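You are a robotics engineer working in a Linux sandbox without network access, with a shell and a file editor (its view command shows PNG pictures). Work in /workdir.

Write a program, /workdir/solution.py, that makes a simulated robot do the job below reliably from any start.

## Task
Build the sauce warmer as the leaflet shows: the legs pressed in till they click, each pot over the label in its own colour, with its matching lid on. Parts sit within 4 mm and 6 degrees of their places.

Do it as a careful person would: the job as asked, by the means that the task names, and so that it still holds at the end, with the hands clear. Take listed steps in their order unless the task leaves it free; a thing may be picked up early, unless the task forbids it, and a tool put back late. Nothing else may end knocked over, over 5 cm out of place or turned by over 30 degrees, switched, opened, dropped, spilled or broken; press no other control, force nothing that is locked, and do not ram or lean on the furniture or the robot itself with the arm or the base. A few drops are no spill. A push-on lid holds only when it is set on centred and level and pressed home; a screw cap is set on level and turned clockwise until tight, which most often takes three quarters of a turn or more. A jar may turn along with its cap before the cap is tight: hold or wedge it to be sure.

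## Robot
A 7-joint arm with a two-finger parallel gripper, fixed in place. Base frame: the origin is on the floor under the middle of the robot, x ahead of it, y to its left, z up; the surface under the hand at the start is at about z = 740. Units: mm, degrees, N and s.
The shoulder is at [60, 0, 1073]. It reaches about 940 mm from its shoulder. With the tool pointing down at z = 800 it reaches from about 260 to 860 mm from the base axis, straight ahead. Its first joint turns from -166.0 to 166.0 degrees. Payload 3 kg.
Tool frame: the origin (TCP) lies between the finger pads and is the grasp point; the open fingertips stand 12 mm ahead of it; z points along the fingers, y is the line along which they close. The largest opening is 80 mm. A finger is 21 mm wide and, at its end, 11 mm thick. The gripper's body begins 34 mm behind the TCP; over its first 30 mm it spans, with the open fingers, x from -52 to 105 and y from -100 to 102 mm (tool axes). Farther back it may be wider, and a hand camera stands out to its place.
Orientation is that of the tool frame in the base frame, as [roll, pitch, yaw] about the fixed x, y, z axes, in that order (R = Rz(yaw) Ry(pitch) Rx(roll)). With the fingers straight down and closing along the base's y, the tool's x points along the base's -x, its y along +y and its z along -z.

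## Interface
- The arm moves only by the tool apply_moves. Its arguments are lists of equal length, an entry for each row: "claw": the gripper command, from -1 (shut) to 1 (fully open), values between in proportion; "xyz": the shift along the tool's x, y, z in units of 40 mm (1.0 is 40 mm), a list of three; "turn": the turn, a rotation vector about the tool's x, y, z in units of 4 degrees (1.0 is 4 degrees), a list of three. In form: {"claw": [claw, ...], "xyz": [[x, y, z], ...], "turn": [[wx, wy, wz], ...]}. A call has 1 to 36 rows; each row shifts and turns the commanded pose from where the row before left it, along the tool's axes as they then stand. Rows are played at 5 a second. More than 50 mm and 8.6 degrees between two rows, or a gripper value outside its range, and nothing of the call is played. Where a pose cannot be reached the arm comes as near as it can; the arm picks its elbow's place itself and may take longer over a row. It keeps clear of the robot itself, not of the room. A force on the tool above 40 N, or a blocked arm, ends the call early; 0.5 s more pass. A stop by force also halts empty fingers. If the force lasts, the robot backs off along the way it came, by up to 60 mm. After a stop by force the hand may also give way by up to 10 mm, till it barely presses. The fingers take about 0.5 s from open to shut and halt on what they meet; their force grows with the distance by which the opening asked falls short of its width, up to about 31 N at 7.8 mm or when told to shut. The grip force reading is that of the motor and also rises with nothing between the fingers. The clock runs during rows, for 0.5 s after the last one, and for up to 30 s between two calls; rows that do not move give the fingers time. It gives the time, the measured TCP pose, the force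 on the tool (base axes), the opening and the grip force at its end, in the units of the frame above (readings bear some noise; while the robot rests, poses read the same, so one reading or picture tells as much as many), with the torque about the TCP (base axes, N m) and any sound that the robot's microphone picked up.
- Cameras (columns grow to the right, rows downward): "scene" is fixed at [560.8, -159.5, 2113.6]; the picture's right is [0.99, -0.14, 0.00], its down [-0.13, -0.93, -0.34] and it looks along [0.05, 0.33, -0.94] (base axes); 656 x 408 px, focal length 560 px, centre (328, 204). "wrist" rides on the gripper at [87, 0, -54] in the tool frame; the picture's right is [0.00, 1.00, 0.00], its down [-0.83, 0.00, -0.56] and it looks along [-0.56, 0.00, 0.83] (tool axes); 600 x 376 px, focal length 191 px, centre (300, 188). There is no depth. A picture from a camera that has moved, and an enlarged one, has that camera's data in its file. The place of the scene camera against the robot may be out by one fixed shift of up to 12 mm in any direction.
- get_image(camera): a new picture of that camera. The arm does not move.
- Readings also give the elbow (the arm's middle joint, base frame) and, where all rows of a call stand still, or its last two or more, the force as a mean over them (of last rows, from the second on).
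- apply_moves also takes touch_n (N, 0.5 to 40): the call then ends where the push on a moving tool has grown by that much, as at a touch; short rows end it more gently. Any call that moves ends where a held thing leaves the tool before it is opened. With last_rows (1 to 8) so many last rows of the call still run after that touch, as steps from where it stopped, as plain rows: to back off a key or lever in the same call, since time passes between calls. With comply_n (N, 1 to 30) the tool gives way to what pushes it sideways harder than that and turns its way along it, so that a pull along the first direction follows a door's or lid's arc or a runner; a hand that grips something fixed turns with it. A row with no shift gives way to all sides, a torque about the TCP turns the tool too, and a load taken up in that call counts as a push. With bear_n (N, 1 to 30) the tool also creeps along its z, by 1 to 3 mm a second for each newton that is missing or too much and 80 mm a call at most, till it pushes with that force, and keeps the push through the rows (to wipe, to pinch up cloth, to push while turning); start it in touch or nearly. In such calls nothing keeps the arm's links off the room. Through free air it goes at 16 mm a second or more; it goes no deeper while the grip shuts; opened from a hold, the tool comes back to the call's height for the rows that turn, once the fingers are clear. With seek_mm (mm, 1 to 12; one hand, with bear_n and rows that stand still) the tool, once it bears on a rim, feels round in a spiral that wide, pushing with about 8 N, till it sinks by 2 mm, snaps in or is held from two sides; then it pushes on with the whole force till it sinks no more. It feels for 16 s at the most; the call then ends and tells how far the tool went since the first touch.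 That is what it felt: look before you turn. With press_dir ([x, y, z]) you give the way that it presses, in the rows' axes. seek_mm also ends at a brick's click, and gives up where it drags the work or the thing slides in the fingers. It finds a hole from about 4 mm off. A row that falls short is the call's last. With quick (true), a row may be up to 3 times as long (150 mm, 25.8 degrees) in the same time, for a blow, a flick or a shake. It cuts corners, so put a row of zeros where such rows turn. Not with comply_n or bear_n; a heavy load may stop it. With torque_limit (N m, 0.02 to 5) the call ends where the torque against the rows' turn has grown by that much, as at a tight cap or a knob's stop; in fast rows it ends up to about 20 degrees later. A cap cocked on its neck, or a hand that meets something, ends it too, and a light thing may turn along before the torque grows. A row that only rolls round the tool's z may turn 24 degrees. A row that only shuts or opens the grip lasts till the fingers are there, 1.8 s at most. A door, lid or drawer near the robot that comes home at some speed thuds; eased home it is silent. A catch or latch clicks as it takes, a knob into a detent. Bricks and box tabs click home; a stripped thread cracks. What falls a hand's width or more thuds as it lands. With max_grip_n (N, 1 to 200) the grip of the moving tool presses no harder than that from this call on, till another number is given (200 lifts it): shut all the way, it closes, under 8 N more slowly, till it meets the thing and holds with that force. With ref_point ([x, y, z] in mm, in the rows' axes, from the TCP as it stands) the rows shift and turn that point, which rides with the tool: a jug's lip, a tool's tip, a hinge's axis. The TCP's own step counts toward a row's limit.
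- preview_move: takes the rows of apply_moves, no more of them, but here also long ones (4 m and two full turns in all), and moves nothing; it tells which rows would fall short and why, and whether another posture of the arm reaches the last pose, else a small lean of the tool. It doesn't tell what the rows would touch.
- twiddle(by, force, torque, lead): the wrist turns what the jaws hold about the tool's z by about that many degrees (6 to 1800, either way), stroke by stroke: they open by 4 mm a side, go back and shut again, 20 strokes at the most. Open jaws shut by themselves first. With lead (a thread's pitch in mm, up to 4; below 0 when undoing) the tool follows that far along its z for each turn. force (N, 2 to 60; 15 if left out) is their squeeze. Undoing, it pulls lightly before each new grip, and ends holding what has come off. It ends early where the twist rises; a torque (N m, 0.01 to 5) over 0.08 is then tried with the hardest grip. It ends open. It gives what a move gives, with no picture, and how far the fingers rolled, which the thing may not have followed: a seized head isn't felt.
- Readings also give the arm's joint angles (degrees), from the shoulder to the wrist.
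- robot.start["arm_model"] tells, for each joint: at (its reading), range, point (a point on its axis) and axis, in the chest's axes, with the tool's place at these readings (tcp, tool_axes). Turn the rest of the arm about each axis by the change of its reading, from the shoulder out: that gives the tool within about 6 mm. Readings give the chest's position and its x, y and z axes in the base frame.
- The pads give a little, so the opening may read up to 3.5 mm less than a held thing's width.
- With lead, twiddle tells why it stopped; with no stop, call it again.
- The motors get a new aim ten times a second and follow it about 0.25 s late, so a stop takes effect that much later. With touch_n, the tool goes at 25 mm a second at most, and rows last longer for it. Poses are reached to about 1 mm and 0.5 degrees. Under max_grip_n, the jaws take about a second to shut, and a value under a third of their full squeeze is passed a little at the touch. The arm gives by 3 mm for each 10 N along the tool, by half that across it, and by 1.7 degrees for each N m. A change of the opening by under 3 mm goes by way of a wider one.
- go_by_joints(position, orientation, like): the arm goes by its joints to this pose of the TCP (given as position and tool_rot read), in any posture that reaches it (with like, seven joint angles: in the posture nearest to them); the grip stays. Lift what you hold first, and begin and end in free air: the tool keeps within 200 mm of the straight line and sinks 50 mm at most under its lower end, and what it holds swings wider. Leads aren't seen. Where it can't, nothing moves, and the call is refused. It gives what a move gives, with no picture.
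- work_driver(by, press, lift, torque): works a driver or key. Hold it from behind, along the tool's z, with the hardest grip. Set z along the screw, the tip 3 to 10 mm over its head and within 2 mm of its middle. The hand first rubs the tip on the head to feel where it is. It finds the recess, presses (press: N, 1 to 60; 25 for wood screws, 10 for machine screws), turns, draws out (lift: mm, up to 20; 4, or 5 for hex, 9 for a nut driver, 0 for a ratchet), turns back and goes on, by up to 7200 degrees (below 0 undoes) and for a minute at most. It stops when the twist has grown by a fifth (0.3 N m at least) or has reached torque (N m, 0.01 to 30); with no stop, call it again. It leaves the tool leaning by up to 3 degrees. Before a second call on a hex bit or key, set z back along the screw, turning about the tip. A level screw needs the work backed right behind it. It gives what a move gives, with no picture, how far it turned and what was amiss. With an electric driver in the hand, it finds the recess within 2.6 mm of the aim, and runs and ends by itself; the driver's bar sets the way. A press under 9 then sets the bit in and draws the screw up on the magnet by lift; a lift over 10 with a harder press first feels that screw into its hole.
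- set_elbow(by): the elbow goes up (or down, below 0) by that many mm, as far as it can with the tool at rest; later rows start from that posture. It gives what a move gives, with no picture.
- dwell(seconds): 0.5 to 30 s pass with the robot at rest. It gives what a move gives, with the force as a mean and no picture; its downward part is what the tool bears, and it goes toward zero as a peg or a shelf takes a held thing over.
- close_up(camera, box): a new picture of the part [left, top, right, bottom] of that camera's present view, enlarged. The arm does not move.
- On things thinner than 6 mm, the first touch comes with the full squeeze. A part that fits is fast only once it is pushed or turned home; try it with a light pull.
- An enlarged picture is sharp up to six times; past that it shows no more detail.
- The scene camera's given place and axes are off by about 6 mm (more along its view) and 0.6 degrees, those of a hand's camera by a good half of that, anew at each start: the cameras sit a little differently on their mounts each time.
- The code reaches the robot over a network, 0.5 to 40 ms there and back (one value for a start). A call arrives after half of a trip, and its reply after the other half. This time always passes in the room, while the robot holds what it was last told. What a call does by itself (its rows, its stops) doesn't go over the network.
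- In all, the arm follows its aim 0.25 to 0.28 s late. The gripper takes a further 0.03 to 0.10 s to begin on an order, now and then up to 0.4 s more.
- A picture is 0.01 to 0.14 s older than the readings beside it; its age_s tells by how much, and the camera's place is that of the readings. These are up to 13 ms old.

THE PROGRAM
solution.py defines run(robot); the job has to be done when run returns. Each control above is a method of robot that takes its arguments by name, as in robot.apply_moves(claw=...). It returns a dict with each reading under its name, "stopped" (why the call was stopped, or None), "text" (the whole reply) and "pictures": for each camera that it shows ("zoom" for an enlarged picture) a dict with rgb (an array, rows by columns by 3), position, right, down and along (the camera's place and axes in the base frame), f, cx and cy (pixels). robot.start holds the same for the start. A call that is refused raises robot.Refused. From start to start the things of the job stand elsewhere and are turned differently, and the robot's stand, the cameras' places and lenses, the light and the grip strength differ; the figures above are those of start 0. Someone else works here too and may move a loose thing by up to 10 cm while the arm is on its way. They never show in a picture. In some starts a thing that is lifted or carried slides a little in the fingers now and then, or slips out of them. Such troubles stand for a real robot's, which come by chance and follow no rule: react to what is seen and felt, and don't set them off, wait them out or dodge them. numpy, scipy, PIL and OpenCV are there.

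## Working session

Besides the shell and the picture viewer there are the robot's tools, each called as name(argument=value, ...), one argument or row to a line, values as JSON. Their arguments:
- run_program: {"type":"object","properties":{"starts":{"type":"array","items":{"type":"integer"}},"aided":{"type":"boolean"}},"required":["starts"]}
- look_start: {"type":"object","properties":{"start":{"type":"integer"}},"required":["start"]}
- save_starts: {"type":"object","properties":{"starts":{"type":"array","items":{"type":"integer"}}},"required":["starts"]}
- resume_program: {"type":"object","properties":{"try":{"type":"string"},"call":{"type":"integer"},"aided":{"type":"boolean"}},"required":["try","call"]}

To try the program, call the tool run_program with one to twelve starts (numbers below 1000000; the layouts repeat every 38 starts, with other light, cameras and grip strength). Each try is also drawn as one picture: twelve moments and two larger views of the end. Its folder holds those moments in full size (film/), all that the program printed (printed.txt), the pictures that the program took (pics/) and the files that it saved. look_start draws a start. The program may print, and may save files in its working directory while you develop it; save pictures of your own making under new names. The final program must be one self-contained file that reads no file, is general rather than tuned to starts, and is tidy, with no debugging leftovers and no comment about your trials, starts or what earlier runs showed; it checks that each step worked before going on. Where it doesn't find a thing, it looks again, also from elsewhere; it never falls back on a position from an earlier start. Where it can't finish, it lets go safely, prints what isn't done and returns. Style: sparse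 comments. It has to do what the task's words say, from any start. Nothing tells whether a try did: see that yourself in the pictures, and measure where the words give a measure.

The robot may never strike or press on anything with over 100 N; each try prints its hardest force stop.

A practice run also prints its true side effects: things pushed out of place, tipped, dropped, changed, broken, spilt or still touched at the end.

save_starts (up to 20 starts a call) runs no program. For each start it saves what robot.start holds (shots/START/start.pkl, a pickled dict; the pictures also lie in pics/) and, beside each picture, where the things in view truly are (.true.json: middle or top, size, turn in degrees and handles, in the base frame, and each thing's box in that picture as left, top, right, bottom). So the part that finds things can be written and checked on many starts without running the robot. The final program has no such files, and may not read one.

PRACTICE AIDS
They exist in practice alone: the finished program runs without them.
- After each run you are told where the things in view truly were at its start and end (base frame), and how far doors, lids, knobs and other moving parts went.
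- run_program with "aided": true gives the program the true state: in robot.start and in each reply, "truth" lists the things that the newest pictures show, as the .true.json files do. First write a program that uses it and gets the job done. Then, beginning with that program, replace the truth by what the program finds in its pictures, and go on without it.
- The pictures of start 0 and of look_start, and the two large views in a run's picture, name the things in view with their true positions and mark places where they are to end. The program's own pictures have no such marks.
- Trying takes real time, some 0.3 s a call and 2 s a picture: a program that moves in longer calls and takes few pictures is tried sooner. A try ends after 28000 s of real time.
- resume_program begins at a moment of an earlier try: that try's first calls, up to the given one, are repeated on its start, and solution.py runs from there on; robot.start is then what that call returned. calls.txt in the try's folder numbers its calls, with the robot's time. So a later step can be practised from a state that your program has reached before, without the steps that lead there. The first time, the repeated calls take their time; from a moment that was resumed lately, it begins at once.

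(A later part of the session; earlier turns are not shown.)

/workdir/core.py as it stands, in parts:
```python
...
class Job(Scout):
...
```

View /workdir/runs/051_start224/film.png

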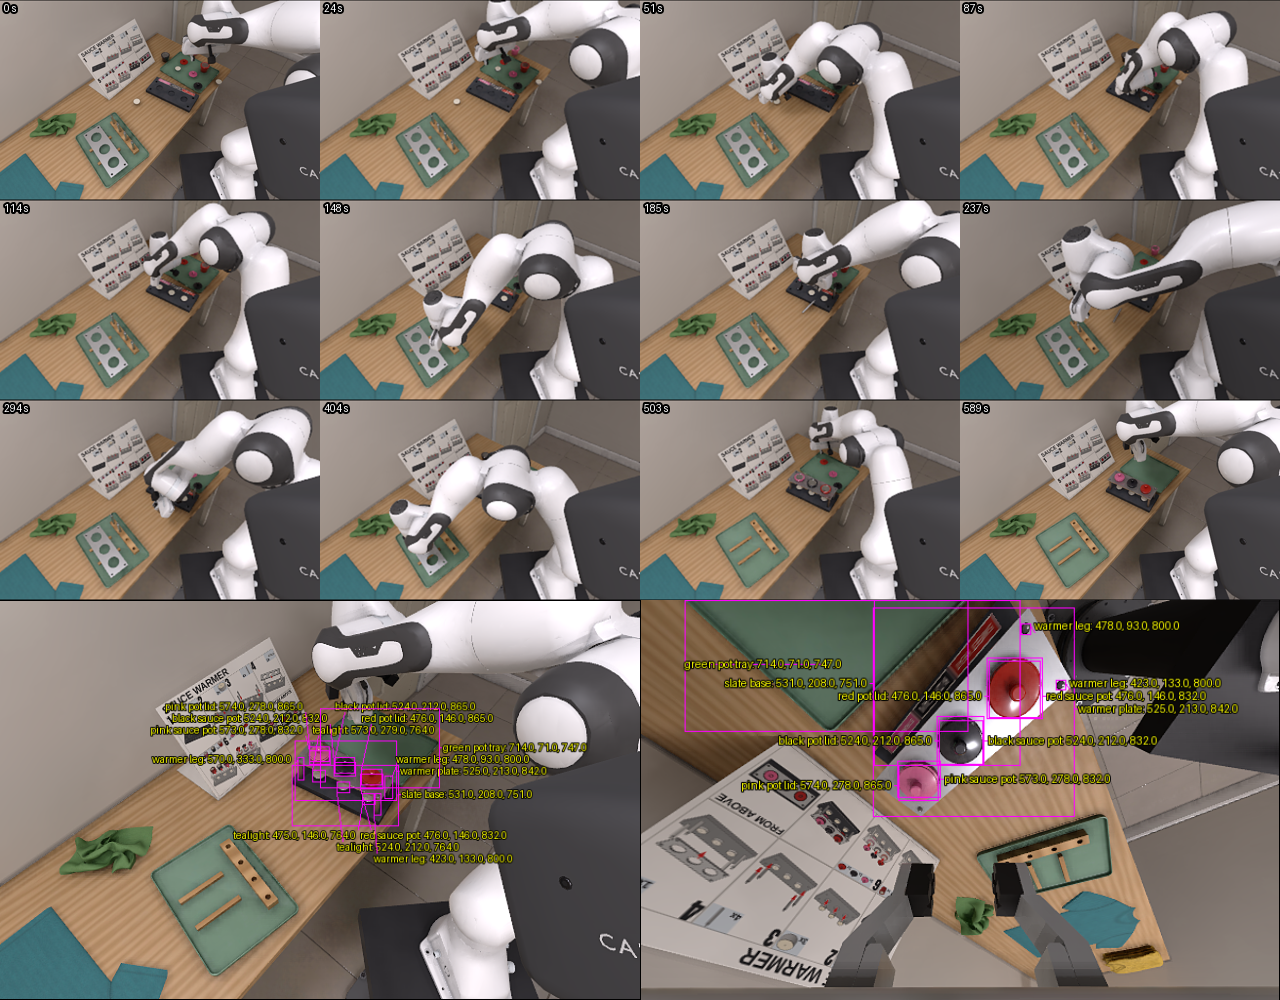

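run_program(
  starts=[232,233,234,235,236,237,238,239,240,241,242,243],
)

```text
start 232: the program ran to its end; ended at 445 s after 341 calls; force stops 0; side effects: none; picture: runs/052_start232/film.png
truly, at the start (base frame, mm): slate base middle [311.0, 396.0, 751.0], turned -45.0 degrees; warmer plate middle [53.0, 630.0, 758.0], turned 48.0 degrees; tealight middle [172.0, 357.0, 748.0], turned 69.0 degrees; red sauce pot middle [622.0, 185.0, 769.0], turned -111.0 degrees; red pot lid middle [450.0, 454.0, 755.0], turned -62.0 degrees; tealight middle [629.0, 390.0, 748.0], turned 104.0 degrees; black sauce pot middle [771.0, 241.0, 765.0], turned 25.0 degrees; black pot lid middle [270.0, 235.0, 755.0], turned 145.0 degrees; tealight middle [450.0, 197.0, 752.0], turned 65.0 degrees; pink sauce pot middle [455.0, 92.0, 769.0], turned 151.0 degrees; pink pot lid middle [545.0, -39.0, 755.0], turned -149.0 degrees; warmer leg middle [75.0, 490.0, 800.0], turned 138.0 degrees; warmer leg middle [115.0, 535.0, 800.0], turned 138.0 degrees; warmer leg middle [155.0, 579.0, 800.0], turned 138.0 degrees; warmer leg middle [195.0, 624.0, 800.0], turned 138.0 degrees; green pot tray middle [537.0, 177.0, 747.0], turned -45.0 degrees
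truly, at the end (base frame, mm): slate base middle [311.0, 396.0, 751.0], turned -45.0 degrees; warmer plate middle [316.0, 401.0, 842.0], turned -45.0 degrees; red sauce pot middle [258.0, 460.0, 832.0], turned -67.0 degrees; red pot lid middle [258.0, 459.0, 865.0], turned -47.0 degrees; black sauce pot middle [316.0, 402.0, 832.0], turned 65.0 degrees; black pot lid middle [317.0, 402.0, 865.0], turned 154.0 degrees; pink sauce pot middle [374.0, 343.0, 832.0], turned -174.0 degrees; pink pot lid middle [373.0, 342.0, 865.0], turned -100.0 degrees; warmer leg middle [205.0, 465.0, 800.0], turned 118.0 degrees; warmer leg middle [253.0, 513.0, 800.0], turned 125.0 degrees; warmer leg middle [380.0, 290.0, 800.0], turned 99.0 degrees; warmer leg middle [428.0, 338.0, 800.0], turned 101.0 degrees; warmer leaflet middle [473.0, 666.0, 873.0], turned -45.0 degrees; green leg tray middle [79.0, 607.0, 753.0], turned -42.0 degrees; green pot tray middle [537.0, 177.0, 747.0], turned -45.0 degrees
Done.

start 233: the program ran to its end; ended at 695 s after 452 calls; force stops 0; side effects: none; picture: runs/052_start233/film.png
truly, at the start (base frame, mm): slate base middle [244.0, 540.0, 751.0], turned -45.0 degrees; warmer plate middle [-7.0, 794.0, 758.0], turned 43.0 degrees; tealight middle [261.0, 324.0, 748.0], turned -57.0 degrees; red sauce pot middle [620.0, 465.0, 765.0], turned 99.0 degrees; red pot lid middle [371.0, 325.0, 759.0], turned 136.0 degrees; tealight middle [181.0, 440.0, 748.0], turned 90.0 degrees; black sauce pot middle [360.0, 585.0, 765.0], turned -43.0 degrees; black pot lid middle [540.0, 180.0, 755.0], turned 37.0 degrees; tealight middle [212.0, 365.0, 748.0], turned 78.0 degrees; pink sauce pot middle [484.0, 110.0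, 765.0], turned 57.0 degrees; pink pot lid middle [470.0, 276.0, 759.0], turned -129.0 degrees; warmer leg middle [3.0, 653.0, 800.0], turned 133.0 degrees; warmer leg middle [46.0, 694.0, 800.0], turned 133.0 degrees; warmer leg middle [90.0, 735.0, 800.0], turned 133.0 degrees; warmer leg middle [133.0, 776.0, 800.0], turned 133.0 degrees
truly, at the end (base frame, mm): slate base middle [244.0, 539.0, 751.0], turned -45.0 degrees; warmer plate middle [250.0, 545.0, 842.0], turned -46.0 degrees; red sauce pot middle [192.0, 604.0, 832.0], turned 153.0 degrees; red pot lid middle [192.0, 603.0, 865.0], turned 166.0 degrees; black sauce pot middle [250.0, 544.0, 832.0], turned -34.0 degrees; black pot lid middle [249.0, 544.0, 865.0], turned 80.0 degrees; pink sauce pot middle [307.0, 486.0, 832.0], turned 107.0 degrees; pink pot lid middle [308.0, 485.0, 865.0], turned -99.0 degrees; warmer leg middle [187.0, 657.0, 800.0], turned 120.0 degrees; warmer leg middle [313.0, 433.0, 800.0], turned 102.0 degrees; warmer leg middle [139.0, 609.0, 800.0], turned 130.0 degrees; warmer leg middle [361.0, 480.0, 800.0], turned 104.0 degrees; warmer leaflet middle [477.0, 738.0, 873.0], turned -40.0 degrees; green leg tray middle [21.0, 772.0, 753.0], turned -47.0 degrees; green pot tray middle [467.0, 318.0, 747.0], turned -45.0 degrees
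Setback: a move ended early (stopped in row 8: the held thing left the tool; the commanded pose is now the measured one)
Setback: the plate isn't where it was
Setback: the plate isn't where it was
Done.

start 234: the program ran to its end; ended at 655 s after 461 calls; force stops 0; side effects: none; picture: runs/052_start234/film.png
truly, at the start (base frame, mm): slate base middle [213.0, 548.0, 751.0], turned 32.0 degrees; warmer plate middle [-27.0, 816.0, 758.0], turned 37.0 degrees; tealight middle [314.0, 443.0, 748.0], turned 125.0 degrees; red sauce pot middle [542.0, 368.0, 769.0], turned 41.0 degrees; red pot lid middle [413.0, 540.0, 755.0], turned 104.0 degrees; tealight middle [226.0, 333.0, 748.0], turned 35.0 degrees; black sauce pot middle [697.0, 309.0, 765.0], turned -19.0 degrees; black pot lid middle [474.0, 111.0, 755.0], turned 164.0 degrees; tealight middle [607.0, 484.0, 748.0], turned -155.0 degrees; pink sauce pot middle [448.0, 195.0, 769.0], turned 135.0 degrees; pink pot lid middle [413.0, 317.0, 759.0], turned -40.0 degrees; warmer leg middle [-33.0, 674.0, 800.0], turned 127.0 degrees; warmer leg middle [15.0, 710.0, 800.0], turned 127.0 degrees; warmer leg middle [63.0, 746.0, 800.0], turned 127.0 degrees; warmer leg middle [111.0, 783.0, 800.0], turned 127.0 degrees; green pot tray middle [467.0, 318.0, 747.0], turned -45.0 degrees
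truly, at the end (base frame, mm): slate base middle [213.0, 547.0, 751.0], turned 32.0 degrees; warmer plate middle [208.0, 555.0, 842.0], turned 32.0 degrees; red sauce pot middle [138.0, 511.0, 832.0], turned 88.0 degrees; red pot lid middle [137.0, 512.0, 865.0], turned 131.0 degrees; black sauce pot middle [208.0, 554.0, 832.0], turned 28.0 degrees; black pot lid middle [208.0, 555.0, 865.0], turned -135.0 degrees; pink sauce pot middle [278.0, 599.0, 832.0], turned 171.0 degrees; pink pot lid middle [278.0, 600.0, 865.0], turned -13.0 degrees; warmer leg middle [86.0, 517.0, 800.0], turned 116.0 degrees; warmer leg middle [122.0, 459.0, 800.0], turned 117.0 degrees; warmer leg middle [331.0, 592.0, 800.0], turned 102.0 degrees; warmer leg middle [295.0, 649.0, 800.0], turned 113.0 degrees; warmer leaflet middle [488.0, 756.0, 873.0], turned -44.0 degrees; green leg tray middle [-6.0, 788.0, 753.0], turned -53.0 degrees
Setback: the tealight isn't where it was
Setback: the leg isn't where it was
Setback: the leg isn't where it was
Done.

start 235: the program ran to its end; ended at 455 s after 337 calls; force stops 0; side effects: none; picture: runs/052_start235/film.png
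truly, at the start (base frame, mm): slate base middle [449.0, 393.0, 751.0], turned -48.0 degrees; warmer plate middle [182.0, 659.0, 758.0], turned 41.0 degrees; tealight middle [531.0, 482.0, 748.0], turned 169.0 degrees; red sauce pot middle [759.0, 141.0, 769.0], turned 71.0 degrees; red pot lid middle [886.0, 159.0, 755.0], turned 11.0 degrees; tealight middle [640.0, 127.0, 752.0], turned 156.0 degrees; black sauce pot middle [865.0, 254.0, 765.0], turned 42.0 degrees; black pot lid middle [452.0, 202.0, 755.0], turned 29.0 degrees; tealight middle [698.0, 334.0, 752.0], turned 23.0 degrees; pink sauce pot middle [680.0, 61.0, 769.0], turned 58.0 degrees; pink pot lid middle [710.0, 216.0, 759.0], turned 74.0 degrees; warmer leg middle [186.0, 517.0, 800.0], turned 131.0 degrees; warmer leg middle [232.0, 556.0, 800.0], turned 131.0 degrees; warmer leg middle [277.0, 596.0, 800.0], turned 131.0 degrees; warmer leg middle [322.0, 635.0, 800.0], turned 131.0 degrees; green pot tray middle [679.0, 177.0, 747.0], turned -45.0 degrees
truly, at the end (base frame, mm): slate base middle [449.0, 393.0, 751.0], turned -48.0 degrees; warmer plate middle [455.0, 398.0, 842.0], turned -48.0 degrees; red sauce pot middle [399.0, 459.0, 832.0], turned 113.0 degrees; red pot lid middle [398.0, 459.0, 865.0], turned 8.0 degrees; black sauce pot middle [455.0, 397.0, 832.0], turned 24.0 degrees; black pot lid middle [456.0, 397.0, 865.0], turned 47.0 degrees; pink sauce pot middle [509.0, 337.0, 832.0], turned 89.0 degrees; pink pot lid middle [510.0, 337.0, 865.0], turned 91.0 degrees; warmer leg middle [347.0, 467.0, 800.0], turned 111.0 degrees; warmer leg middle [397.0, 513.0, 800.0], turned 117.0 degrees; warmer leg middle [513.0, 284.0, 800.0], turned 93.0 degrees; warmer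 leg middle [563.0, 329.0, 800.0], turned 98.0 degrees; warmer leaflet middle [650.0, 616.0, 873.0], turned -41.0 degrees; green pot tray middle [679.0, 177.0, 747.0], turned -45.0 degrees; green leg tray middle [205.0, 632.0, 753.0], turned -49.0 degrees
Done.

start 236: the program ran to its end; ended at 445 s after 318 calls; force stops 0; side effects: none; picture: runs/052_start236/film.png
truly, at the start (base frame, mm): slate base middle [681.0, 14.0, 751.0], turned 72.0 degrees; warmer plate middle [590.0, 403.0, 758.0], turned 10.0 degrees; tealight middle [685.0, -375.0, 752.0], turned -137.0 degrees; red sauce pot middle [525.0, -461.0, 765.0], turned -163.0 degrees; red pot lid middle [657.0, -255.0, 759.0], turned -57.0 degrees; tealight middle [789.0, -446.0, 748.0], turned 175.0 degrees; black sauce pot middle [811.0, -359.0, 765.0], turned 62.0 degrees; black pot lid middle [504.0, -375.0, 759.0], turned 92.0 degrees; tealight middle [470.0, -2.0, 748.0], turned -23.0 degrees; pink sauce pot middle [479.0, -136.0, 765.0], turned -156.0 degrees; pink pot lid middle [824.0, -241.0, 755.0], turned 16.0 degrees; warmer leg middle [520.0, 279.0, 800.0], turned 100.0 degrees; warmer leg middle [579.0, 289.0, 800.0], turned 100.0 degrees; warmer leg middle [638.0, 299.0, 800.0], turned 100.0 degrees; warmer leg middle [697.0, 309.0, 800.0], turned 100.0 degrees; green leg tray middle [596.0, 368.0, 753.0], turned -80.0 degrees
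truly, at the end (base frame, mm): slate base middle [680.0, 14.0, 751.0], turned 72.0 degrees; warmer plate middle [673.0, 17.0, 842.0], turned -108.0 degrees; red sauce pot middle [647.0, -61.0, 832.0], turned -126.0 degrees; red pot lid middle [647.0, -61.0, 865.0], turned -40.0 degrees; black sauce pot middle [672.0, 17.0, 832.0], turned 94.0 degrees; black pot lid middle [671.0, 17.0, 865.0], turned 134.0 degrees; pink sauce pot middle [698.0, 96.0, 832.0], turned -139.0 degrees; pink pot lid middle [698.0, 96.0, 865.0], turned 44.0 degrees; warmer leg middle [666.0, -111.0, 800.0], turned 56.0 degrees; warmer leg middle [601.0, -90.0, 800.0], turned 62.0 degrees; warmer leg middle [743.0, 124.0, 800.0], turned 82.0 degrees; warmer leg middle [679.0, 146.0, 800.0], turned 87.0 degrees; warmer leaflet middle [907.0, 29.0, 873.0], turned -87.0 degrees
Done.

start 237: the program ran to its end; ended at 422 s after 303 calls; force stops 0; side effects: none; picture: runs/052_start237/film.png
truly, at the start (base frame, mm): slate base middle [453.0, 396.0, 751.0], turned -45.0 degrees; warmer plate middle [208.0, 655.0, 758.0], turned 41.0 degrees; tealight middle [719.0, -14.0, 748.0], turned 174.0 degrees; red sauce pot middle [791.0, 177.0, 769.0], turned 82.0 degrees; red pot lid middle [742.0, 255.0, 759.0], turned 135.0 degrees; tealight middle [531.0, 477.0, 748.0], turned 124.0 degrees; black sauce pot middle [645.0, 408.0, 765.0], turned 154.0 degrees; black pot lid middle [551.0, 151.0, 759.0], turned 144.0 degrees; tealight middle [861.0, 129.0, 748.0], turned 157.0 degrees; pink sauce pot middle [660.0, 54.0, 769.0], turned 135.0 degrees; pink pot lid middle [657.0, 173.0, 759.0], turned 14.0 degrees; warmer leg middle [212.0, 513.0, 800.0], turned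 131.0 degrees; warmer leg middle [258.0, 552.0, 800.0], turned 131.0 degrees; warmer leg middle [303.0, 591.0, 800.0], turned 131.0 degrees; warmer leg middle [348.0, 631.0, 800.0], turned 131.0 degrees; green pot tray middle [679.0, 177.0, 747.0], turned -45.0 degrees
truly, at the end (base frame, mm): slate base middle [453.0, 396.0, 751.0], turned -45.0 degrees; warmer plate middle [460.0, 403.0, 842.0], turned -45.0 degrees; red sauce pot middle [401.0, 461.0, 832.0], turned 123.0 degrees; red pot lid middle [401.0, 461.0, 865.0], turned 170.0 degrees; black sauce pot middle [458.0, 403.0, 832.0], turned 164.0 degrees; black pot lid middle [459.0, 403.0, 865.0], turned 174.0 degrees; pink sauce pot middle [517.0, 345.0, 832.0], turned 166.0 degrees; pink pot lid middle [517.0, 345.0, 865.0], turned 34.0 degrees; warmer leg middle [347.0, 466.0, 800.0], turned 115.0 degrees; warmer leg middle [395.0, 514.0, 800.0], turned 119.0 degrees; warmer leg middle [523.0, 291.0, 800.0], turned 95.0 degrees; warmer leg middle [571.0, 339.0, 800.0], turned 99.0 degrees; warmer leaflet middle [693.0, 599.0, 873.0], turned -44.0 degrees; green leg tray middle [231.0, 628.0, 753.0], turned -49.0 degrees; green pot tray middle [679.0, 177.0, 747.0], turned -45.0 degrees
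Done.

start 238: the program ran to its end; ended at 415 s after 304 calls; force stops 0; side effects: none; picture: runs/052_start238/film.png
truly, at the start (base frame, mm): slate base middle [517.0, 49.0, 751.0], turned -94.0 degrees; warmer plate middle [507.0, 440.0, 758.0], turned -7.0 degrees; tealight middle [624.0, -209.0, 752.0], turned 24.0 degrees; red sauce pot middle [522.0, -402.0, 765.0], turned 49.0 degrees; red pot lid middle [364.0, -65.0, 755.0], turned -69.0 degrees; tealight middle [370.0, 12.0, 748.0], turned 91.0 degrees; black sauce pot middle [434.0, -171.0, 769.0], turned -103.0 degrees; black pot lid middle [360.0, -409.0, 755.0], turned 124.0 degrees; tealight middle [715.0, -356.0, 748.0], turned 107.0 degrees; pink sauce pot middle [383.0, -264.0, 769.0], turned -17.0 degrees; pink pot lid middle [488.0, -285.0, 759.0], turned 156.0 degrees; warmer leg middle [404.0, 342.0, 800.0], turned 83.0 degrees; warmer leg middle [463.0, 334.0, 800.0], turned 83.0 degrees; warmer leg middle [523.0, 327.0, 800.0], turned 83.0 degrees; warmer leg middle [582.0, 319.0, 800.0], turned 83.0 degrees; green pot tray middle [505.0, -255.0, 747.0], turned -90.0 degrees
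truly, at the end (base frame, mm): slate base middle [517.0, 49.0, 751.0], turned -94.0 degrees; warmer plate middle [526.0, 48.0, 842.0], turned -94.0 degrees; red sauce pot middle [530.0, 130.0, 832.0], turned 101.0 degrees; red pot lid middle [531.0, 130.0, 865.0], turned -43.0 degrees; black sauce pot middle [526.0, 48.0, 832.0], turned -73.0 degrees; black pot lid middle [526.0, 47.0, 865.0], turned -174.0 degrees; pink sauce pot middle [520.0, -35.0, 832.0], turned 19.0 degrees; pink pot lid middle [520.0, -35.0, 865.0], turned -173.0 degrees; warmer leg middle [568.0, 170.0, 800.0], turned 56.0 degrees; warmer leg middle [500.0, 174.0, 800.0], turned 65.0 degrees; warmer leg middle [551.0, -78.0, 800.0], turned 40.0 degrees; warmer leg middle [483.0, -73.0, 800.0], turned 40.0 degrees; warmer leaflet middle [831.0, 5.0, 873.0], turned -89.0 degrees; green pot tray middle [505.0, -255.0, 747.0], turned -90.0 degrees
Done.

start 239: the program ran to its end; ended at 1128 s after 714 calls; force stops 0; side effects: wm pot1 broken; picture: runs/052_start239/film.png
truly, at the start (base frame, mm): slate base middle [375.0, 446.0, 751.0], turned -142.0 degrees; warmer plate middle [196.0, 664.0, 758.0], turned 41.0 degrees; tealight middle [582.0, 474.0, 748.0], turned 17.0 degrees; red sauce pot middle [675.0, 291.0, 769.0], turned -39.0 degrees; red pot lid middle [781.0, 235.0, 759.0], turned -35.0 degrees; tealight middle [660.0, 404.0, 748.0], turned -48.0 degrees; black sauce pot middle [801.0, 78.0, 765.0], turned 68.0 degrees; black pot lid middle [696.0, -6.0, 755.0], turned 138.0 degrees; tealight middle [421.0, 185.0, 748.0], turned 20.0 degrees; pink sauce pot middle [589.0, 109.0, 769.0], turned 22.0 degrees; pink pot lid middle [401.0, 277.0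, 755.0], turned 90.0 degrees; warmer leg middle [201.0, 522.0, 800.0], turned 131.0 degrees; warmer leg middle [246.0, 561.0, 800.0], turned 131.0 degrees; warmer leg middle [291.0, 601.0, 800.0], turned 131.0 degrees; warmer leg middle [336.0, 640.0, 800.0], turned 131.0 degrees; green pot tray middle [679.0, 183.0, 747.0], turned -46.0 degrees
truly, at the end (base frame, mm): slate base middle [375.0, 446.0, 751.0], turned -142.0 degrees; warmer plate middle [380.0, 438.0, 842.0], turned 38.0 degrees; tealight middle [380.0, 439.0, 764.0], turned 30.0 degrees; red sauce pot middle [445.0, 489.0, 832.0], turned -12.0 degrees; red pot lid middle [781.0, 235.0, 759.0], turned -35.0 degrees; tealight middle [315.0, 389.0, 764.0], turned -25.0 degrees; black pot lid middle [696.0, -6.0, 755.0], turned 138.0 degrees; pink sauce pot middle [589.0, 109.0, 769.0], turned 22.0 degrees; pink pot lid middle [401.0, 277.0, 755.0], turned 90.0 degrees; warmer leg middle [457.0, 542.0, 800.0], turned 108.0 degrees; warmer leg middle [499.0, 488.0, 800.0], turned 128.0 degrees; warmer leg middle [261.0, 390.0, 800.0], turned 123.0 degrees; warmer leg middle [303.0, 336.0, 800.0], turned 134.0 degrees; green pot tray middle [679.0, 183.0, 747.0], turned -46.0 degrees
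Setback: a move ended early (stopped in row 4: the held thing left the tool; the commanded pose is now the measured one)
Setback: no black pot was found
Setback: no black pot was found
Setback: no black pot was found
Setback: no black pot was found
Setback: no black pot was found
Setback: no black pot was found
Setback: no black pot was found
Setback: no black pot was found
Setback: no black pot was found
Setback: no black pot was found
Setback: a move ended early (the pose wasn't reached)
Setback: no black pot was found
Setback: no black pot was found
Not done: black pot 2, pink pot 3, red lid 1, black lid 2, pink lid 3

start 240: the program ran to its end; ended at 425 s after 311 calls; force stops 0; side effects: none; picture: runs/052_start240/film.png
truly, at the start (base frame, mm): slate base middle [453.0, 255.0, 751.0], turned -45.0 degrees; warmer plate middle [188.0, 524.0, 758.0], turned 47.0 degrees; tealight middle [789.0, 96.0, 752.0], turned 93.0 degrees; red sauce pot middle [629.0, -36.0, 769.0], turned 95.0 degrees; red pot lid middle [727.0, 144.0, 759.0], turned 93.0 degrees; tealight middle [687.0, 58.0, 752.0], turned -148.0 degrees; black sauce pot middle [573.0, 308.0, 765.0], turned 112.0 degrees; black pot lid middle [813.0, -96.0, 755.0], turned 93.0 degrees; tealight middle [643.0, 232.0, 748.0], turned -107.0 degrees; pink sauce pot middle [710.0, -156.0, 765.0], turned -46.0 degrees; pink pot lid middle [446.0, 55.0, 755.0], turned -71.0 degrees; warmer leg middle [207.0, 383.0, 800.0], turned 137.0 degrees; warmer leg middle [248.0, 427.0, 800.0], turned 137.0 degrees; warmer leg middle [289.0, 470.0, 800.0], turned 137.0 degrees; warmer leg middle [330.0, 514.0, 800.0], turned 137.0 degrees; green pot tray middle [679.0, 35.0, 747.0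], turned -45.0 degrees
truly, at the end (base frame, mm): slate base middle [453.0, 255.0, 751.0], turned -45.0 degrees; warmer plate middle [458.0, 260.0, 842.0], turned -45.0 degrees; red sauce pot middle [399.0, 319.0, 832.0], turned 141.0 degrees; red pot lid middle [400.0, 320.0, 865.0], turned 124.0 degrees; black sauce pot middle [458.0, 262.0, 832.0], turned 112.0 degrees; black pot lid middle [458.0, 262.0, 865.0], turned 133.0 degrees; pink sauce pot middle [516.0, 204.0, 832.0], turned -11.0 degrees; pink pot lid middle [516.0, 205.0, 865.0], turned -56.0 degrees; warmer leg middle [347.0, 324.0, 800.0], turned 116.0 degrees; warmer leg middle [395.0, 373.0, 800.0], turned 120.0 degrees; warmer leg middle [522.0, 149.0, 800.0], turned 90.0 degrees; warmer leg middle [570.0, 197.0, 800.0], turned 94.0 degrees; warmer leaflet middle [642.0, 483.0, 873.0], turned -48.0 degrees; green pot tray middle [679.0, 35.0, 747.0], turned -45.0 degrees; green leg tray middle [214.0, 500.0, 753.0], turned -43.0 degrees
Done.

start 241: the program ran to its end; ended at 446 s after 342 calls; force stops 0; side effects: none; picture: runs/052_start241/film.png
truly, at the start (base frame, mm): slate base middle [452.0, 417.0, 751.0], turned -22.0 degrees; warmer plate middle [164.0, 623.0, 758.0], turned 46.0 degrees; tealight middle [610.0, 225.0, 752.0], turned 115.0 degrees; red sauce pot middle [664.0, 47.0, 769.0], turned 101.0 degrees; red pot lid middle [853.0, 122.0, 755.0], turned 129.0 degrees; tealight middle [319.0, 257.0, 748.0], turned 9.0 degrees; black sauce pot middle [675.0, 289.0, 769.0], turned -17.0 degrees; black pot lid middle [540.0, 89.0, 759.0], turned 99.0 degrees; tealight middle [454.0, 71.0, 748.0], turned 35.0 degrees; pink sauce pot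 middle [815.0, 259.0, 765.0], turned 104.0 degrees; pink pot lid middle [636.0, 148.0, 759.0], turned 135.0 degrees; warmer leg middle [181.0, 482.0, 800.0], turned 136.0 degrees; warmer leg middle [222.0, 525.0, 800.0], turned 136.0 degrees; warmer leg middle [264.0, 568.0, 800.0], turned 136.0 degrees; warmer leg middle [305.0, 611.0, 800.0], turned 136.0 degrees; green pot tray middle [643.0, 141.0, 747.0], turned -45.0 degrees
truly, at the end (base frame, mm): slate base middle [451.0, 417.0, 751.0], turned -22.0 degrees; warmer plate middle [454.0, 426.0, 842.0], turned -22.0 degrees; tealight middle [532.0, 394.0, 764.0], turned 133.0 degrees; red sauce pot middle [379.0, 457.0, 832.0], turned 154.0 degrees; red pot lid middle [379.0, 456.0, 865.0], turned 178.0 degrees; tealight middle [378.0, 456.0, 764.0], turned 22.0 degrees; black sauce pot middle [454.0, 425.0, 832.0], turned 6.0 degrees; black pot lid middle [454.0, 426.0, 865.0], turned 137.0 degrees; tealight middle [454.0, 425.0, 764.0], turned 73.0 degrees; pink sauce pot middle [531.0, 394.0, 832.0], turned 141.0 degrees; pink pot lid middle [531.0, 394.0, 865.0], turned 163.0 degrees; warmer leg middle [327.0, 440.0, 800.0], turned 119.0 degrees; warmer leg middle [352.0, 503.0, 800.0], turned 124.0 degrees; warmer leg middle [557.0, 347.0, 800.0], turned 99.0 degrees; warmer leg middle [582.0, 410.0, 800.0], turned 108.0 degrees; warmer leaflet middle [650.0, 593.0, 873.0], turned -44.0 degrees
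Done.

start 242: the program ran to its end; ended at 492 s after 376 calls; force stops 0; side effects: none; picture: runs/052_start242/film.png
truly, at the start (base frame, mm): slate base middle [382.0, 326.0, 751.0], turned -45.0 degrees; warmer plate middle [128.0, 555.0, 758.0], turned 49.0 degrees; tealight middle [377.0, 135.0, 748.0], turned -174.0 degrees; red sauce pot middle [629.0, -97.0, 765.0], turned -121.0 degrees; red pot lid middle [535.0, 363.0, 755.0], turned -132.0 degrees; tealight middle [397.0, 457.0, 748.0], turned 105.0 degrees; black sauce pot middle [728.0, 19.0, 765.0], turned -109.0 degrees; black pot lid middle [548.0, 54.0, 759.0], turned 162.0 degrees; tealight middle [444.0, 11.0, 748.0], turned -53.0 degrees; pink sauce pot middle [622.0, 125.0, 769.0], turned -52.0 degrees; pink pot lid middle [320.0, 226.0, 755.0], turned 164.0 degrees; warmer leg middle [153.0, 415.0, 800.0], turned 139.0 degrees; warmer leg middle [192.0, 460.0, 800.0], turned 139.0 degrees; warmer leg middle [231.0, 506.0, 800.0], turned 139.0 degrees; warmer leg middle [270.0, 551.0, 800.0], turned 139.0 degrees; warmer leaflet middle [565.0, 567.0, 873.0], turned -50.0 degrees
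truly, at the end (base frame, mm): slate base middle [382.0, 326.0, 751.0], turned -45.0 degrees; warmer plate middle [388.0, 331.0, 842.0], turned -45.0 degrees; red sauce pot middle [330.0, 389.0, 832.0], turned -50.0 degrees; red pot lid middle [330.0, 389.0, 865.0], turned -112.0 degrees; black sauce pot middle [389.0, 332.0, 832.0], turned -63.0 degrees; black pot lid middle [389.0, 332.0, 865.0], turned -158.0 degrees; tealight middle [447.0, 273.0, 764.0], turned -17.0 degrees; pink sauce pot middle [445.0, 272.0, 832.0], turned -32.0 degrees; pink pot lid middle [445.0, 273.0, 865.0], turned 159.0 degrees; warmer leg middle [276.0, 395.0, 800.0], turned 125.0 degrees; warmer leg middle [324.0, 443.0, 800.0], turned 126.0 degrees; warmer leg middle [452.0, 220.0, 800.0], turned 100.0 degrees; warmer leg middle [500.0, 268.0, 800.0], turned 99.0 degrees; warmer leaflet middle [565.0, 567.0, 873.0], turned -50.0 degrees; green leg tray middle [156.0, 531.0, 753.0], turned -40.0 degrees; green pot tray middle [608.0, 106.0, 747.0], turned -45.0 degrees
Setback: the fingers met something above the tealight
Done.

start 243: the program ran to its end; ended at 434 s after 322 calls; force stops 0; side effects: none; picture: runs/052_start243/film.png
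truly, at the start (base frame, mm): slate base middle [420.0, 480.0, 751.0], turned -166.0 degrees; warmer plate middle [167.0, 672.0, 758.0], turned 47.0 degrees; tealight middle [292.0, 313.0, 748.0], turned -117.0 degrees; red sauce pot middle [839.0, 184.0, 765.0], turned 66.0 degrees; red pot lid middle [754.0, 110.0, 755.0], turned 44.0 degrees; tealight middle [539.0, 144.0, 752.0], turned -72.0 degrees; black sauce pot middle [762.0, 255.0, 769.0], turned -27.0 degrees; black pot lid middle [680.0, 24.0, 755.0], turned 28.0 degrees; tealight middle [717.0, 321.0, 752.0], turned -57.0 degrees; pink sauce pot middle [625.0, 89.0, 769.0], turned 135.0 degrees; pink pot lid middle [655.0, 238.0, 759.0], turned 42.0 degrees; warmer leg middle [187.0, 532.0, 800.0], turned 137.0 degrees; warmer leg middle [227.0, 576.0, 800.0], turned 137.0 degrees; warmer leg middle [268.0, 620.0, 800.0], turned 137.0 degrees; warmer leg middle [309.0, 664.0, 800.0], turned 137.0 degrees; green pot tray middle [643.0, 212.0, 747.0], turned -45.0 degrees
truly, at the end (base frame, mm): slate base middle [420.0, 480.0, 751.0], turned -166.0 degrees; warmer plate middle [422.0, 471.0, 842.0], turned 14.0 degrees; red sauce pot middle [502.0, 491.0, 832.0], turned 90.0 degrees; red pot lid middle [502.0, 492.0, 865.0], turned 83.0 degrees; black sauce pot middle [421.0, 471.0, 832.0], turned 7.0 degrees; black pot lid middle [421.0, 471.0, 865.0], turned 77.0 degrees; pink sauce pot middle [342.0, 451.0, 832.0], turned 164.0 degrees; pink pot lid middle [342.0, 450.0, 865.0], turned 76.0 degrees; warmer leg middle [534.0, 534.0, 800.0], turned 109.0 degrees; warmer leg middle [550.0, 468.0, 800.0], turned 109.0 degrees; warmer leg middle [293.0, 475.0, 800.0], turned 129.0 degrees;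 warmer leg middle [309.0, 409.0, 800.0], turned 128.0 degrees; warmer leaflet middle [644.0, 662.0, 873.0], turned -46.0 degrees; green leg tray middle [192.0, 649.0, 753.0], turned -43.0 degrees
Done.
```

View /workdir/runs/052_start239/film.png

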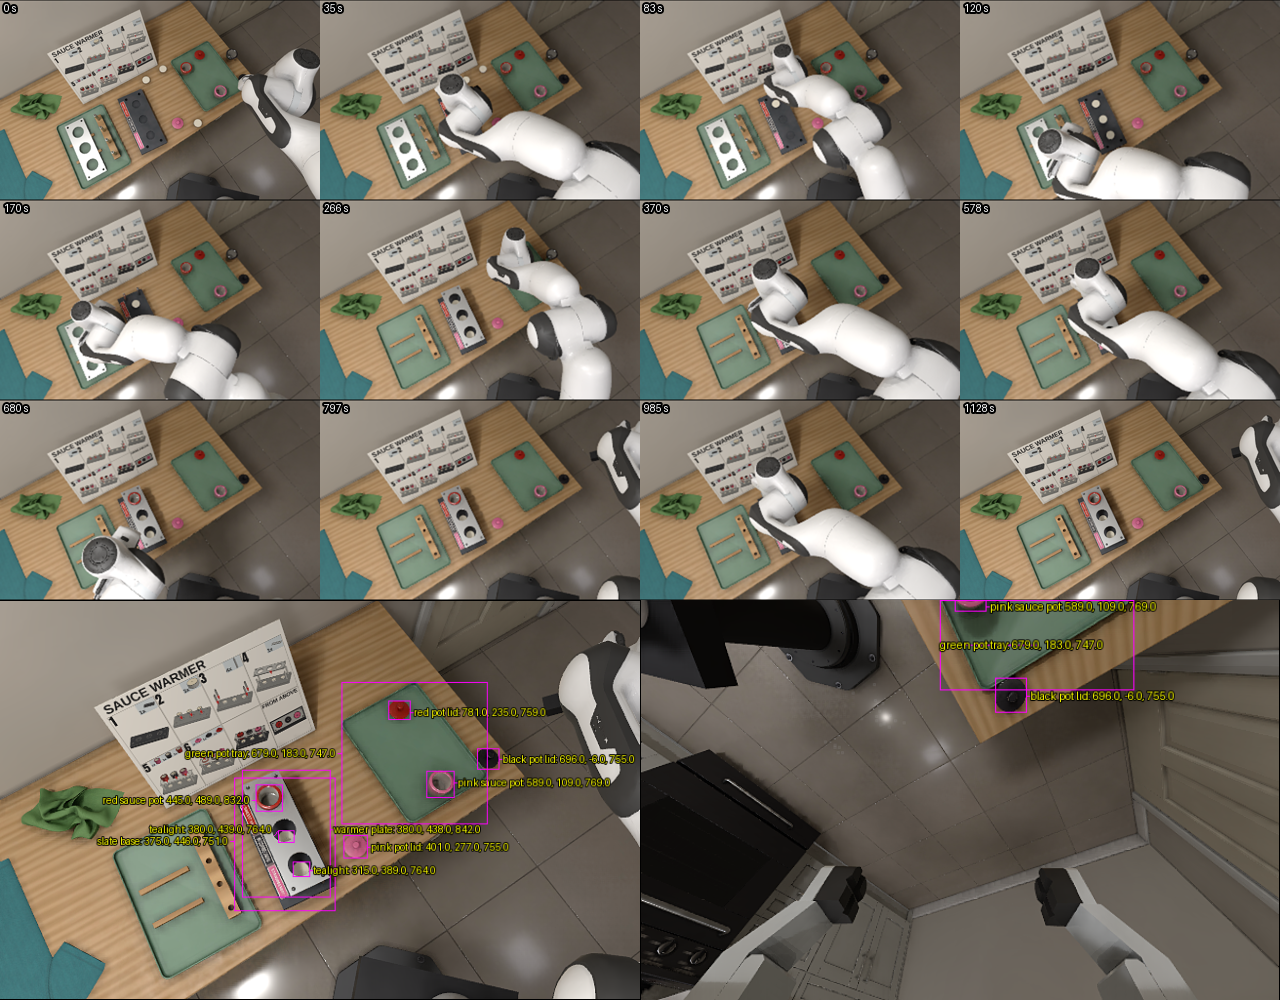

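```bash
cd /workdir; ls runs/052_start239/film; ls runs/052_start239/pics | grep png | tr '\n' ' ' | cut -c1-1500; sed -n 205,245p runs/052_start239/calls.txt | tr '\n' ';'
```

```text
00_0s.png
01_35s.png
02_83s.png
03_120s.png
04_170s.png
05_266s.png
06_370s.png
07_578s.png
08_680s.png
09_797s.png
10_985s.png
11_1128s.png
000_scene.png 000_wrist.png 002_wrist.png 006_wrist.png 009_wrist.png 011_wrist.png 014_wrist.png 016_wrist.png 020_zoom.png 023_zoom.png 025_zoom.png 029_zoom.png 032_zoom.png 036_zoom.png 041_zoom.png 048_zoom.png 054_zoom.png 055_wrist.png 064_zoom.png 067_zoom.png 071_zoom.png 077_zoom.png 078_wrist.png 086_zoom.png 088_zoom.png 092_zoom.png 098_zoom.png 099_wrist.png 107_zoom.png 111_zoom.png 121_zoom.png 122_wrist.png 128_zoom.png 130_zoom.png 140_zoom.png 141_wrist.png 148_zoom.png 150_zoom.png 160_zoom.png 161_wrist.png 167_zoom.png 170_zoom.png 182_zoom.png 183_wrist.png 190_zoom.png 191_wrist.png 198_zoom.png 201_zoom.png 205_zoom.png 208_zoom.png 211_zoom.png 216_zoom.png 222_zoom.png 223_wrist.png 231_zoom.png 234_zoom.png 239_zoom.png 244_zoom.png 245_wrist.png 253_zoom.png 256_zoom.png 262_zoom.png 269_wrist.png 273_wrist.png 275_wrist.png 278_wrist.png 281_wrist.png 283_wrist.png 286_zoom.png 288_zoom.png 290_zoom.png 292_wrist.png 296_wrist.png 299_wrist.png 301_wrist.png 303_zoom.png 307_zoom.png 310_zoom.png 316_wrist.png 320_wrist.png 322_wrist.png 324_wrist.png 326_wrist.png 328_wrist.png 331_wrist.png 335_wrist.png 338_wrist.png 340_wrist.png 345_wrist.png 349_wrist.png 351_wrist.png 354_wrist.png 356_wrist.png 358_wrist.png 361_zoom.png 363_zoom.png 366_zoom.png 369_wrist.png 372_wrist.png 375_wrist.png 377_wrist.png 380_zoom.png 383_zoom.png 386_zoom.png 392_wrist.png 395_wrist.png 399_wrist.png 401_wrist.png 403_wrist.png 406_wrist.png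 409_wrist.png 41
205 266.3 s close_up;206 267.7 s apply_moves;207 269.0 s apply_moves;208 272.9 s apply_moves;209 273.6 s apply_moves;210 273.6 s close_up;211 273.7 s get_image;212 275.1 s apply_moves;213 276.0 s apply_moves;214 280.6 s apply_moves;215 281.5 s apply_moves;216 282.8 s apply_moves;217 284.8 s apply_moves;218 284.8 s close_up;219 285.8 s set_elbow;220 290.6 s apply_moves;221 290.6 s close_up;222 291.7 s apply_moves;223 292.6 s apply_moves;224 293.6 s apply_moves;225 295.9 s apply_moves;226 295.9 s close_up;227 297.3 s apply_moves;228 299.6 s apply_moves;229 300.3 s apply_moves;230 301.8 s apply_moves;231 303.8 s apply_moves;232 309.7 s apply_moves;233 309.8 s get_image;234 310.9 s set_elbow;235 313.7 s apply_moves;236 313.7 s get_image;237 316.5 s apply_moves;238 316.5 s get_image;239 317.3 s set_elbow;240 319.9 s apply_moves;241 319.9 s get_image;242 320.7 s set_elbow;243 323.7 s apply_moves;244 323.7 s get_image;245 326.6 s apply_moves;
```

```bash
cd /workdir; cat > x_stop1.py <<'E'


_fh=Job.free_hand
class _Quit(Exception): pass
def _fh2(self):
    _fh(self)
    self.nset=getattr(self,'nset',0)+1
    if self.nset>=3: raise _Quit()
Job.free_hand=_fh2
E
python3 build.py devlog.py x_stop1.py
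```

```text
(no output)
```

run_program(
  starts=[239,242,234,233],
  aided=true,
)

```text
start 239: the program ran to its end; ended at 470 s after 344 calls; force stops 0; side effects: none; picture: runs/053_start239/film.png
truly, at the start (base frame, mm): slate base middle [375.0, 446.0, 751.0], turned -142.0 degrees; warmer plate middle [196.0, 664.0, 758.0], turned 41.0 degrees; tealight middle [582.0, 474.0, 748.0], turned 17.0 degrees; red sauce pot middle [675.0, 291.0, 769.0], turned -39.0 degrees; red pot lid middle [781.0, 235.0, 759.0], turned -35.0 degrees; tealight middle [660.0, 404.0, 748.0], turned -48.0 degrees; black sauce pot middle [801.0, 78.0, 765.0], turned 68.0 degrees; black pot lid middle [696.0, -6.0, 755.0], turned 138.0 degrees; tealight middle [421.0, 185.0, 748.0], turned 20.0 degrees; pink sauce pot middle [589.0, 109.0, 769.0], turned 22.0 degrees; pink pot lid middle [401.0, 277.0, 755.0], turned 90.0 degrees; warmer leg middle [201.0, 522.0, 800.0], turned 131.0 degrees; warmer leg middle [246.0, 561.0, 800.0], turned 131.0 degrees; warmer leg middle [291.0, 601.0, 800.0], turned 131.0 degrees; warmer leg middle [336.0, 640.0, 800.0], turned 131.0 degrees; green pot tray middle [679.0, 183.0, 747.0], turned -46.0 degrees
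truly, at the end (base frame, mm): slate base middle [375.0, 446.0, 751.0], turned -142.0 degrees; warmer plate middle [381.0, 439.0, 842.0], turned 38.0 degrees; red sauce pot middle [445.0, 490.0, 832.0], turned -12.0 degrees; red pot lid middle [446.0, 490.0, 865.0], turned -3.0 degrees; black sauce pot middle [380.0, 438.0, 832.0], turned 115.0 degrees; black pot lid middle [380.0, 439.0, 865.0], turned -169.0 degrees; pink sauce pot middle [315.0, 388.0, 832.0], turned 65.0 degrees; pink pot lid middle [315.0, 389.0, 865.0], turned 108.0 degrees; warmer leg middle [458.0, 542.0, 800.0], turned 108.0 degrees; warmer leg middle [499.0, 488.0, 800.0], turned 128.0 degrees; warmer leg middle [262.0, 390.0, 800.0], turned 123.0 degrees; warmer leg middle [304.0, 336.0, 800.0], turned 133.0 degrees; warmer leaflet middle [608.0, 655.0, 873.0], turned -47.0 degrees; green leg tray middle [219.0, 637.0, 753.0], turned -49.0 degrees
Setback: the tealight isn't where it was
Done.

start 242: the program ran to its end; ended at 486 s after 372 calls; force stops 0; side effects: none; picture: runs/053_start242/film.png
truly, at the start (base frame, mm): slate base middle [382.0, 326.0, 751.0], turned -45.0 degrees; warmer plate middle [128.0, 555.0, 758.0], turned 49.0 degrees; tealight middle [377.0, 135.0, 748.0], turned -174.0 degrees; red sauce pot middle [629.0, -97.0, 765.0], turned -121.0 degrees; red pot lid middle [535.0, 363.0, 755.0], turned -132.0 degrees; tealight middle [397.0, 457.0, 748.0], turned 105.0 degrees; black sauce pot middle [728.0, 19.0, 765.0], turned -109.0 degrees; black pot lid middle [548.0, 54.0, 759.0], turned 162.0 degrees; tealight middle [444.0, 11.0, 748.0], turned -53.0 degrees; pink sauce pot middle [622.0, 125.0, 769.0], turned -52.0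 degrees; pink pot lid middle [320.0, 226.0, 755.0], turned 164.0 degrees; warmer leg middle [153.0, 415.0, 800.0], turned 139.0 degrees; warmer leg middle [192.0, 460.0, 800.0], turned 139.0 degrees; warmer leg middle [231.0, 506.0, 800.0], turned 139.0 degrees; warmer leg middle [270.0, 551.0, 800.0], turned 139.0 degrees; warmer leaflet middle [565.0, 567.0, 873.0], turned -50.0 degrees
truly, at the end (base frame, mm): slate base middle [382.0, 326.0, 751.0], turned -45.0 degrees; warmer plate middle [388.0, 331.0, 842.0], turned -45.0 degrees; red sauce pot middle [331.0, 390.0, 832.0], turned -56.0 degrees; red pot lid middle [332.0, 390.0, 865.0], turned -112.0 degrees; black sauce pot middle [387.0, 329.0, 832.0], turned -64.0 degrees; black pot lid middle [387.0, 330.0, 865.0], turned -159.0 degrees; tealight middle [446.0, 273.0, 764.0], turned -17.0 degrees; pink sauce pot middle [446.0, 272.0, 832.0], turned -27.0 degrees; pink pot lid middle [446.0, 272.0, 865.0], turned 158.0 degrees; warmer leg middle [277.0, 396.0, 800.0], turned 126.0 degrees; warmer leg middle [325.0, 444.0, 800.0], turned 127.0 degrees; warmer leg middle [451.0, 220.0, 800.0], turned 100.0 degrees; warmer leg middle [500.0, 268.0, 800.0], turned 99.0 degrees; warmer leaflet middle [565.0, 567.0, 873.0], turned -50.0 degrees; green leg tray middle [156.0, 531.0, 753.0], turned -41.0 degrees; green pot tray middle [608.0, 106.0, 747.0], turned -45.0 degrees
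Setback: the fingers met something above the tealight
Done.

start 234: the program ran to its end; ended at 422 s after 312 calls; force stops 0; side effects: none; picture: runs/053_start234/film.png
truly, at the start (base frame, mm): slate base middle [213.0, 548.0, 751.0], turned 32.0 degrees; warmer plate middle [-27.0, 816.0, 758.0], turned 37.0 degrees; tealight middle [314.0, 443.0, 748.0], turned 125.0 degrees; red sauce pot middle [542.0, 368.0, 769.0], turned 41.0 degrees; red pot lid middle [413.0, 540.0, 755.0], turned 104.0 degrees; tealight middle [226.0, 333.0, 748.0], turned 35.0 degrees; black sauce pot middle [697.0, 309.0, 765.0], turned -19.0 degrees; black pot lid middle [474.0, 111.0, 755.0], turned 164.0 degrees; tealight middle [607.0, 484.0, 748.0], turned -155.0 degrees; pink sauce pot middle [448.0, 195.0, 769.0], turned 135.0 degrees; pink pot lid middle [413.0, 317.0, 759.0], turned -40.0 degrees; warmer leg middle [-33.0, 674.0, 800.0], turned 127.0 degrees; warmer leg middle [15.0, 710.0, 800.0], turned 127.0 degrees; warmer leg middle [63.0, 746.0, 800.0], turned 127.0 degrees; warmer leg middle [111.0, 783.0, 800.0], turned 127.0 degrees; green pot tray middle [467.0, 318.0, 747.0], turned -45.0 degrees
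truly, at the end (base frame, mm): slate base middle [214.0, 547.0, 751.0], turned 32.0 degrees; warmer plate middle [208.0, 555.0, 842.0], turned 32.0 degrees; red sauce pot middle [139.0, 511.0, 832.0], turned 68.0 degrees; red pot lid middle [138.0, 511.0, 865.0], turned 126.0 degrees; black sauce pot middle [209.0, 555.0, 832.0], turned 29.0 degrees; black pot lid middle [210.0, 555.0, 865.0], turned -134.0 degrees; pink sauce pot middle [279.0, 598.0, 832.0], turned 177.0 degrees; pink pot lid middle [279.0, 598.0, 865.0], turned -13.0 degrees; warmer leg middle [86.0, 517.0, 800.0], turned 116.0 degrees; warmer leg middle [122.0, 460.0, 800.0], turned 117.0 degrees; warmer leg middle [332.0, 592.0, 800.0], turned 103.0 degrees; warmer leg middle [296.0, 649.0, 800.0], turned 112.0 degrees; warmer leaflet middle [488.0, 756.0, 873.0], turned -44.0 degrees; green leg tray middle [-6.0, 788.0, 753.0], turned -53.0 degrees
Done.

start 233: the program ran to its end; ended at 447 s after 329 calls; force stops 0; side effects: none; picture: runs/053_start233/film.png
truly, at the start (base frame, mm): slate base middle [244.0, 540.0, 751.0], turned -45.0 degrees; warmer plate middle [-7.0, 794.0, 758.0], turned 43.0 degrees; tealight middle [261.0, 324.0, 748.0], turned -57.0 degrees; red sauce pot middle [620.0, 465.0, 765.0], turned 99.0 degrees; red pot lid middle [371.0, 325.0, 759.0], turned 136.0 degrees; tealight middle [181.0, 440.0, 748.0], turned 90.0 degrees; black sauce pot middle [360.0, 585.0, 765.0], turned -43.0 degrees; black pot lid middle [540.0, 180.0, 755.0], turned 37.0 degrees; tealight middle [212.0, 365.0, 748.0], turned 78.0 degrees; pink sauce pot middle [484.0, 110.0, 765.0], turned 57.0 degrees; pink pot lid middle [470.0, 276.0, 759.0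], turned -129.0 degrees; warmer leg middle [3.0, 653.0, 800.0], turned 133.0 degrees; warmer leg middle [46.0, 694.0, 800.0], turned 133.0 degrees; warmer leg middle [90.0, 735.0, 800.0], turned 133.0 degrees; warmer leg middle [133.0, 776.0, 800.0], turned 133.0 degrees
truly, at the end (base frame, mm): slate base middle [244.0, 539.0, 751.0], turned -45.0 degrees; warmer plate middle [250.0, 546.0, 842.0], turned -45.0 degrees; red sauce pot middle [191.0, 604.0, 832.0], turned 159.0 degrees; red pot lid middle [191.0, 604.0, 865.0], turned 167.0 degrees; black sauce pot middle [249.0, 544.0, 832.0], turned -28.0 degrees; black pot lid middle [248.0, 545.0, 865.0], turned 83.0 degrees; pink sauce pot middle [307.0, 488.0, 832.0], turned 110.0 degrees; pink pot lid middle [307.0, 487.0, 865.0], turned -99.0 degrees; warmer leg middle [313.0, 433.0, 800.0], turned 100.0 degrees; warmer leg middle [187.0, 657.0, 800.0], turned 120.0 degrees; warmer leg middle [139.0, 610.0, 800.0], turned 130.0 degrees; warmer leg middle [361.0, 481.0, 800.0], turned 104.0 degrees; warmer leaflet middle [477.0, 738.0, 873.0], turned -40.0 degrees; green leg tray middle [17.0, 769.0, 753.0], turned -47.0 degrees; green pot tray middle [467.0, 318.0, 747.0], turned -45.0 degrees
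Done.
```

```bash
cd /workdir; grep -n -B4 -A3 "fingers met" runs/053_start242/log.txt | cut -c1-170; grep -n "black pot" runs/053_start239/log.txt | cut -c1-150; grep -n -B3 -A1 "SETBACK" runs/053_start239/log.txt | cut -c1-150
```

```text
37-[33 43s] legs [0.75 1.   0.76 3.   0.8  2.   0.83 0.  ]
38-[33 43s] grip tealight 1.01 tilt -0.00 [277.66  -1.84] 52
39-[36 54s] pin tealight 1.00 [377.4  135.89 740.  ] [0.35 0.27] 0.00
40-[37 55s]    TRUTH tealight [384.0, 182.0, 748.0] yaw -176.00 tilt 0 was [377.0, 135.0, 748.0] tcp [376.7 137.6 804. ]
41:[39 58s] SETBACK the fingers met something above the tealight
42-[55 81s] warmer 0.86 [ 0.22 -0.02] -0.01
43-[55 81s] tray 0.87 [156.62 531.25] 139.43
44-[55 81s] tray 0.90 [609.06 106.2 ] 135.13
33:[29 41s]    candidate black pot 0.60 0.81 [800.93  78.01 740.  ]
34:[29 41s]    candidate black pot 0.35 0.28 [612.13 922.81 740.  ]
35:[29 41s] seek black pot 0.48 [800.93  78.01 740.  ]
55:[53 81s] confirm black pot 0.80 [800.8   78.13 740.  ] [-0.13  0.13]
169:[241 321s] grip black pot 2.69 tilt -0.00 [661.12   1.02] 76
170:[243 326s] pin black pot 0.90 [800.98  78.21 740.  ] [0.17 0.07] 0.00
171:[246 330s] pin black pot 0.56 [801.56  77.88 740.  ] [ 0.59 -0.33] 0.00
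173:[251 339s] hold black pot 0.80 [-0.45  0.17  0.19] [ 0.   -0.52  0.  ]
176:[256 347s] set black pot True [ 1.31  0.44 -0.11] False
177:[257 348s] centred black pot [0.31 0.14 0.49]
179:[260 351s] pin black pot 0.76 [379.5  438.13 807.  ] [-1.11 -0.81] 52.86
206:[309 422s] pin black pot 0.64 [379.24 437.9  807.  ] [-0.26 -0.23] 52.86
210:[315 432s]    TRUTH black pot lid [380.0, 439.0, 865.0] yaw -169.00 tilt 0 was [696.0, -6.0, 755.0] tcp [380.4 438.6 946.2]
40-[32 52s] pin tealight 0.92 [420.8  184.78 740.  ] [0.85 0.46] 0.00
41-[33 53s]    TRUTH tealight [470.0, 208.0, 748.0] yaw 20.00 tilt 0 was [421.0, 185.0, 748.0] tcp [421.7 184.1 805.7]
42-[36 57s] pin tealight 0.18 [416.13 178.92 740.  ] [-4.67 -5.86] 0.00
43:[36 57s] SETBACK the tealight isn't where it was
44-[53 81s] warmer 0.93 [ 0.02 -0.3 ] -0.01
```

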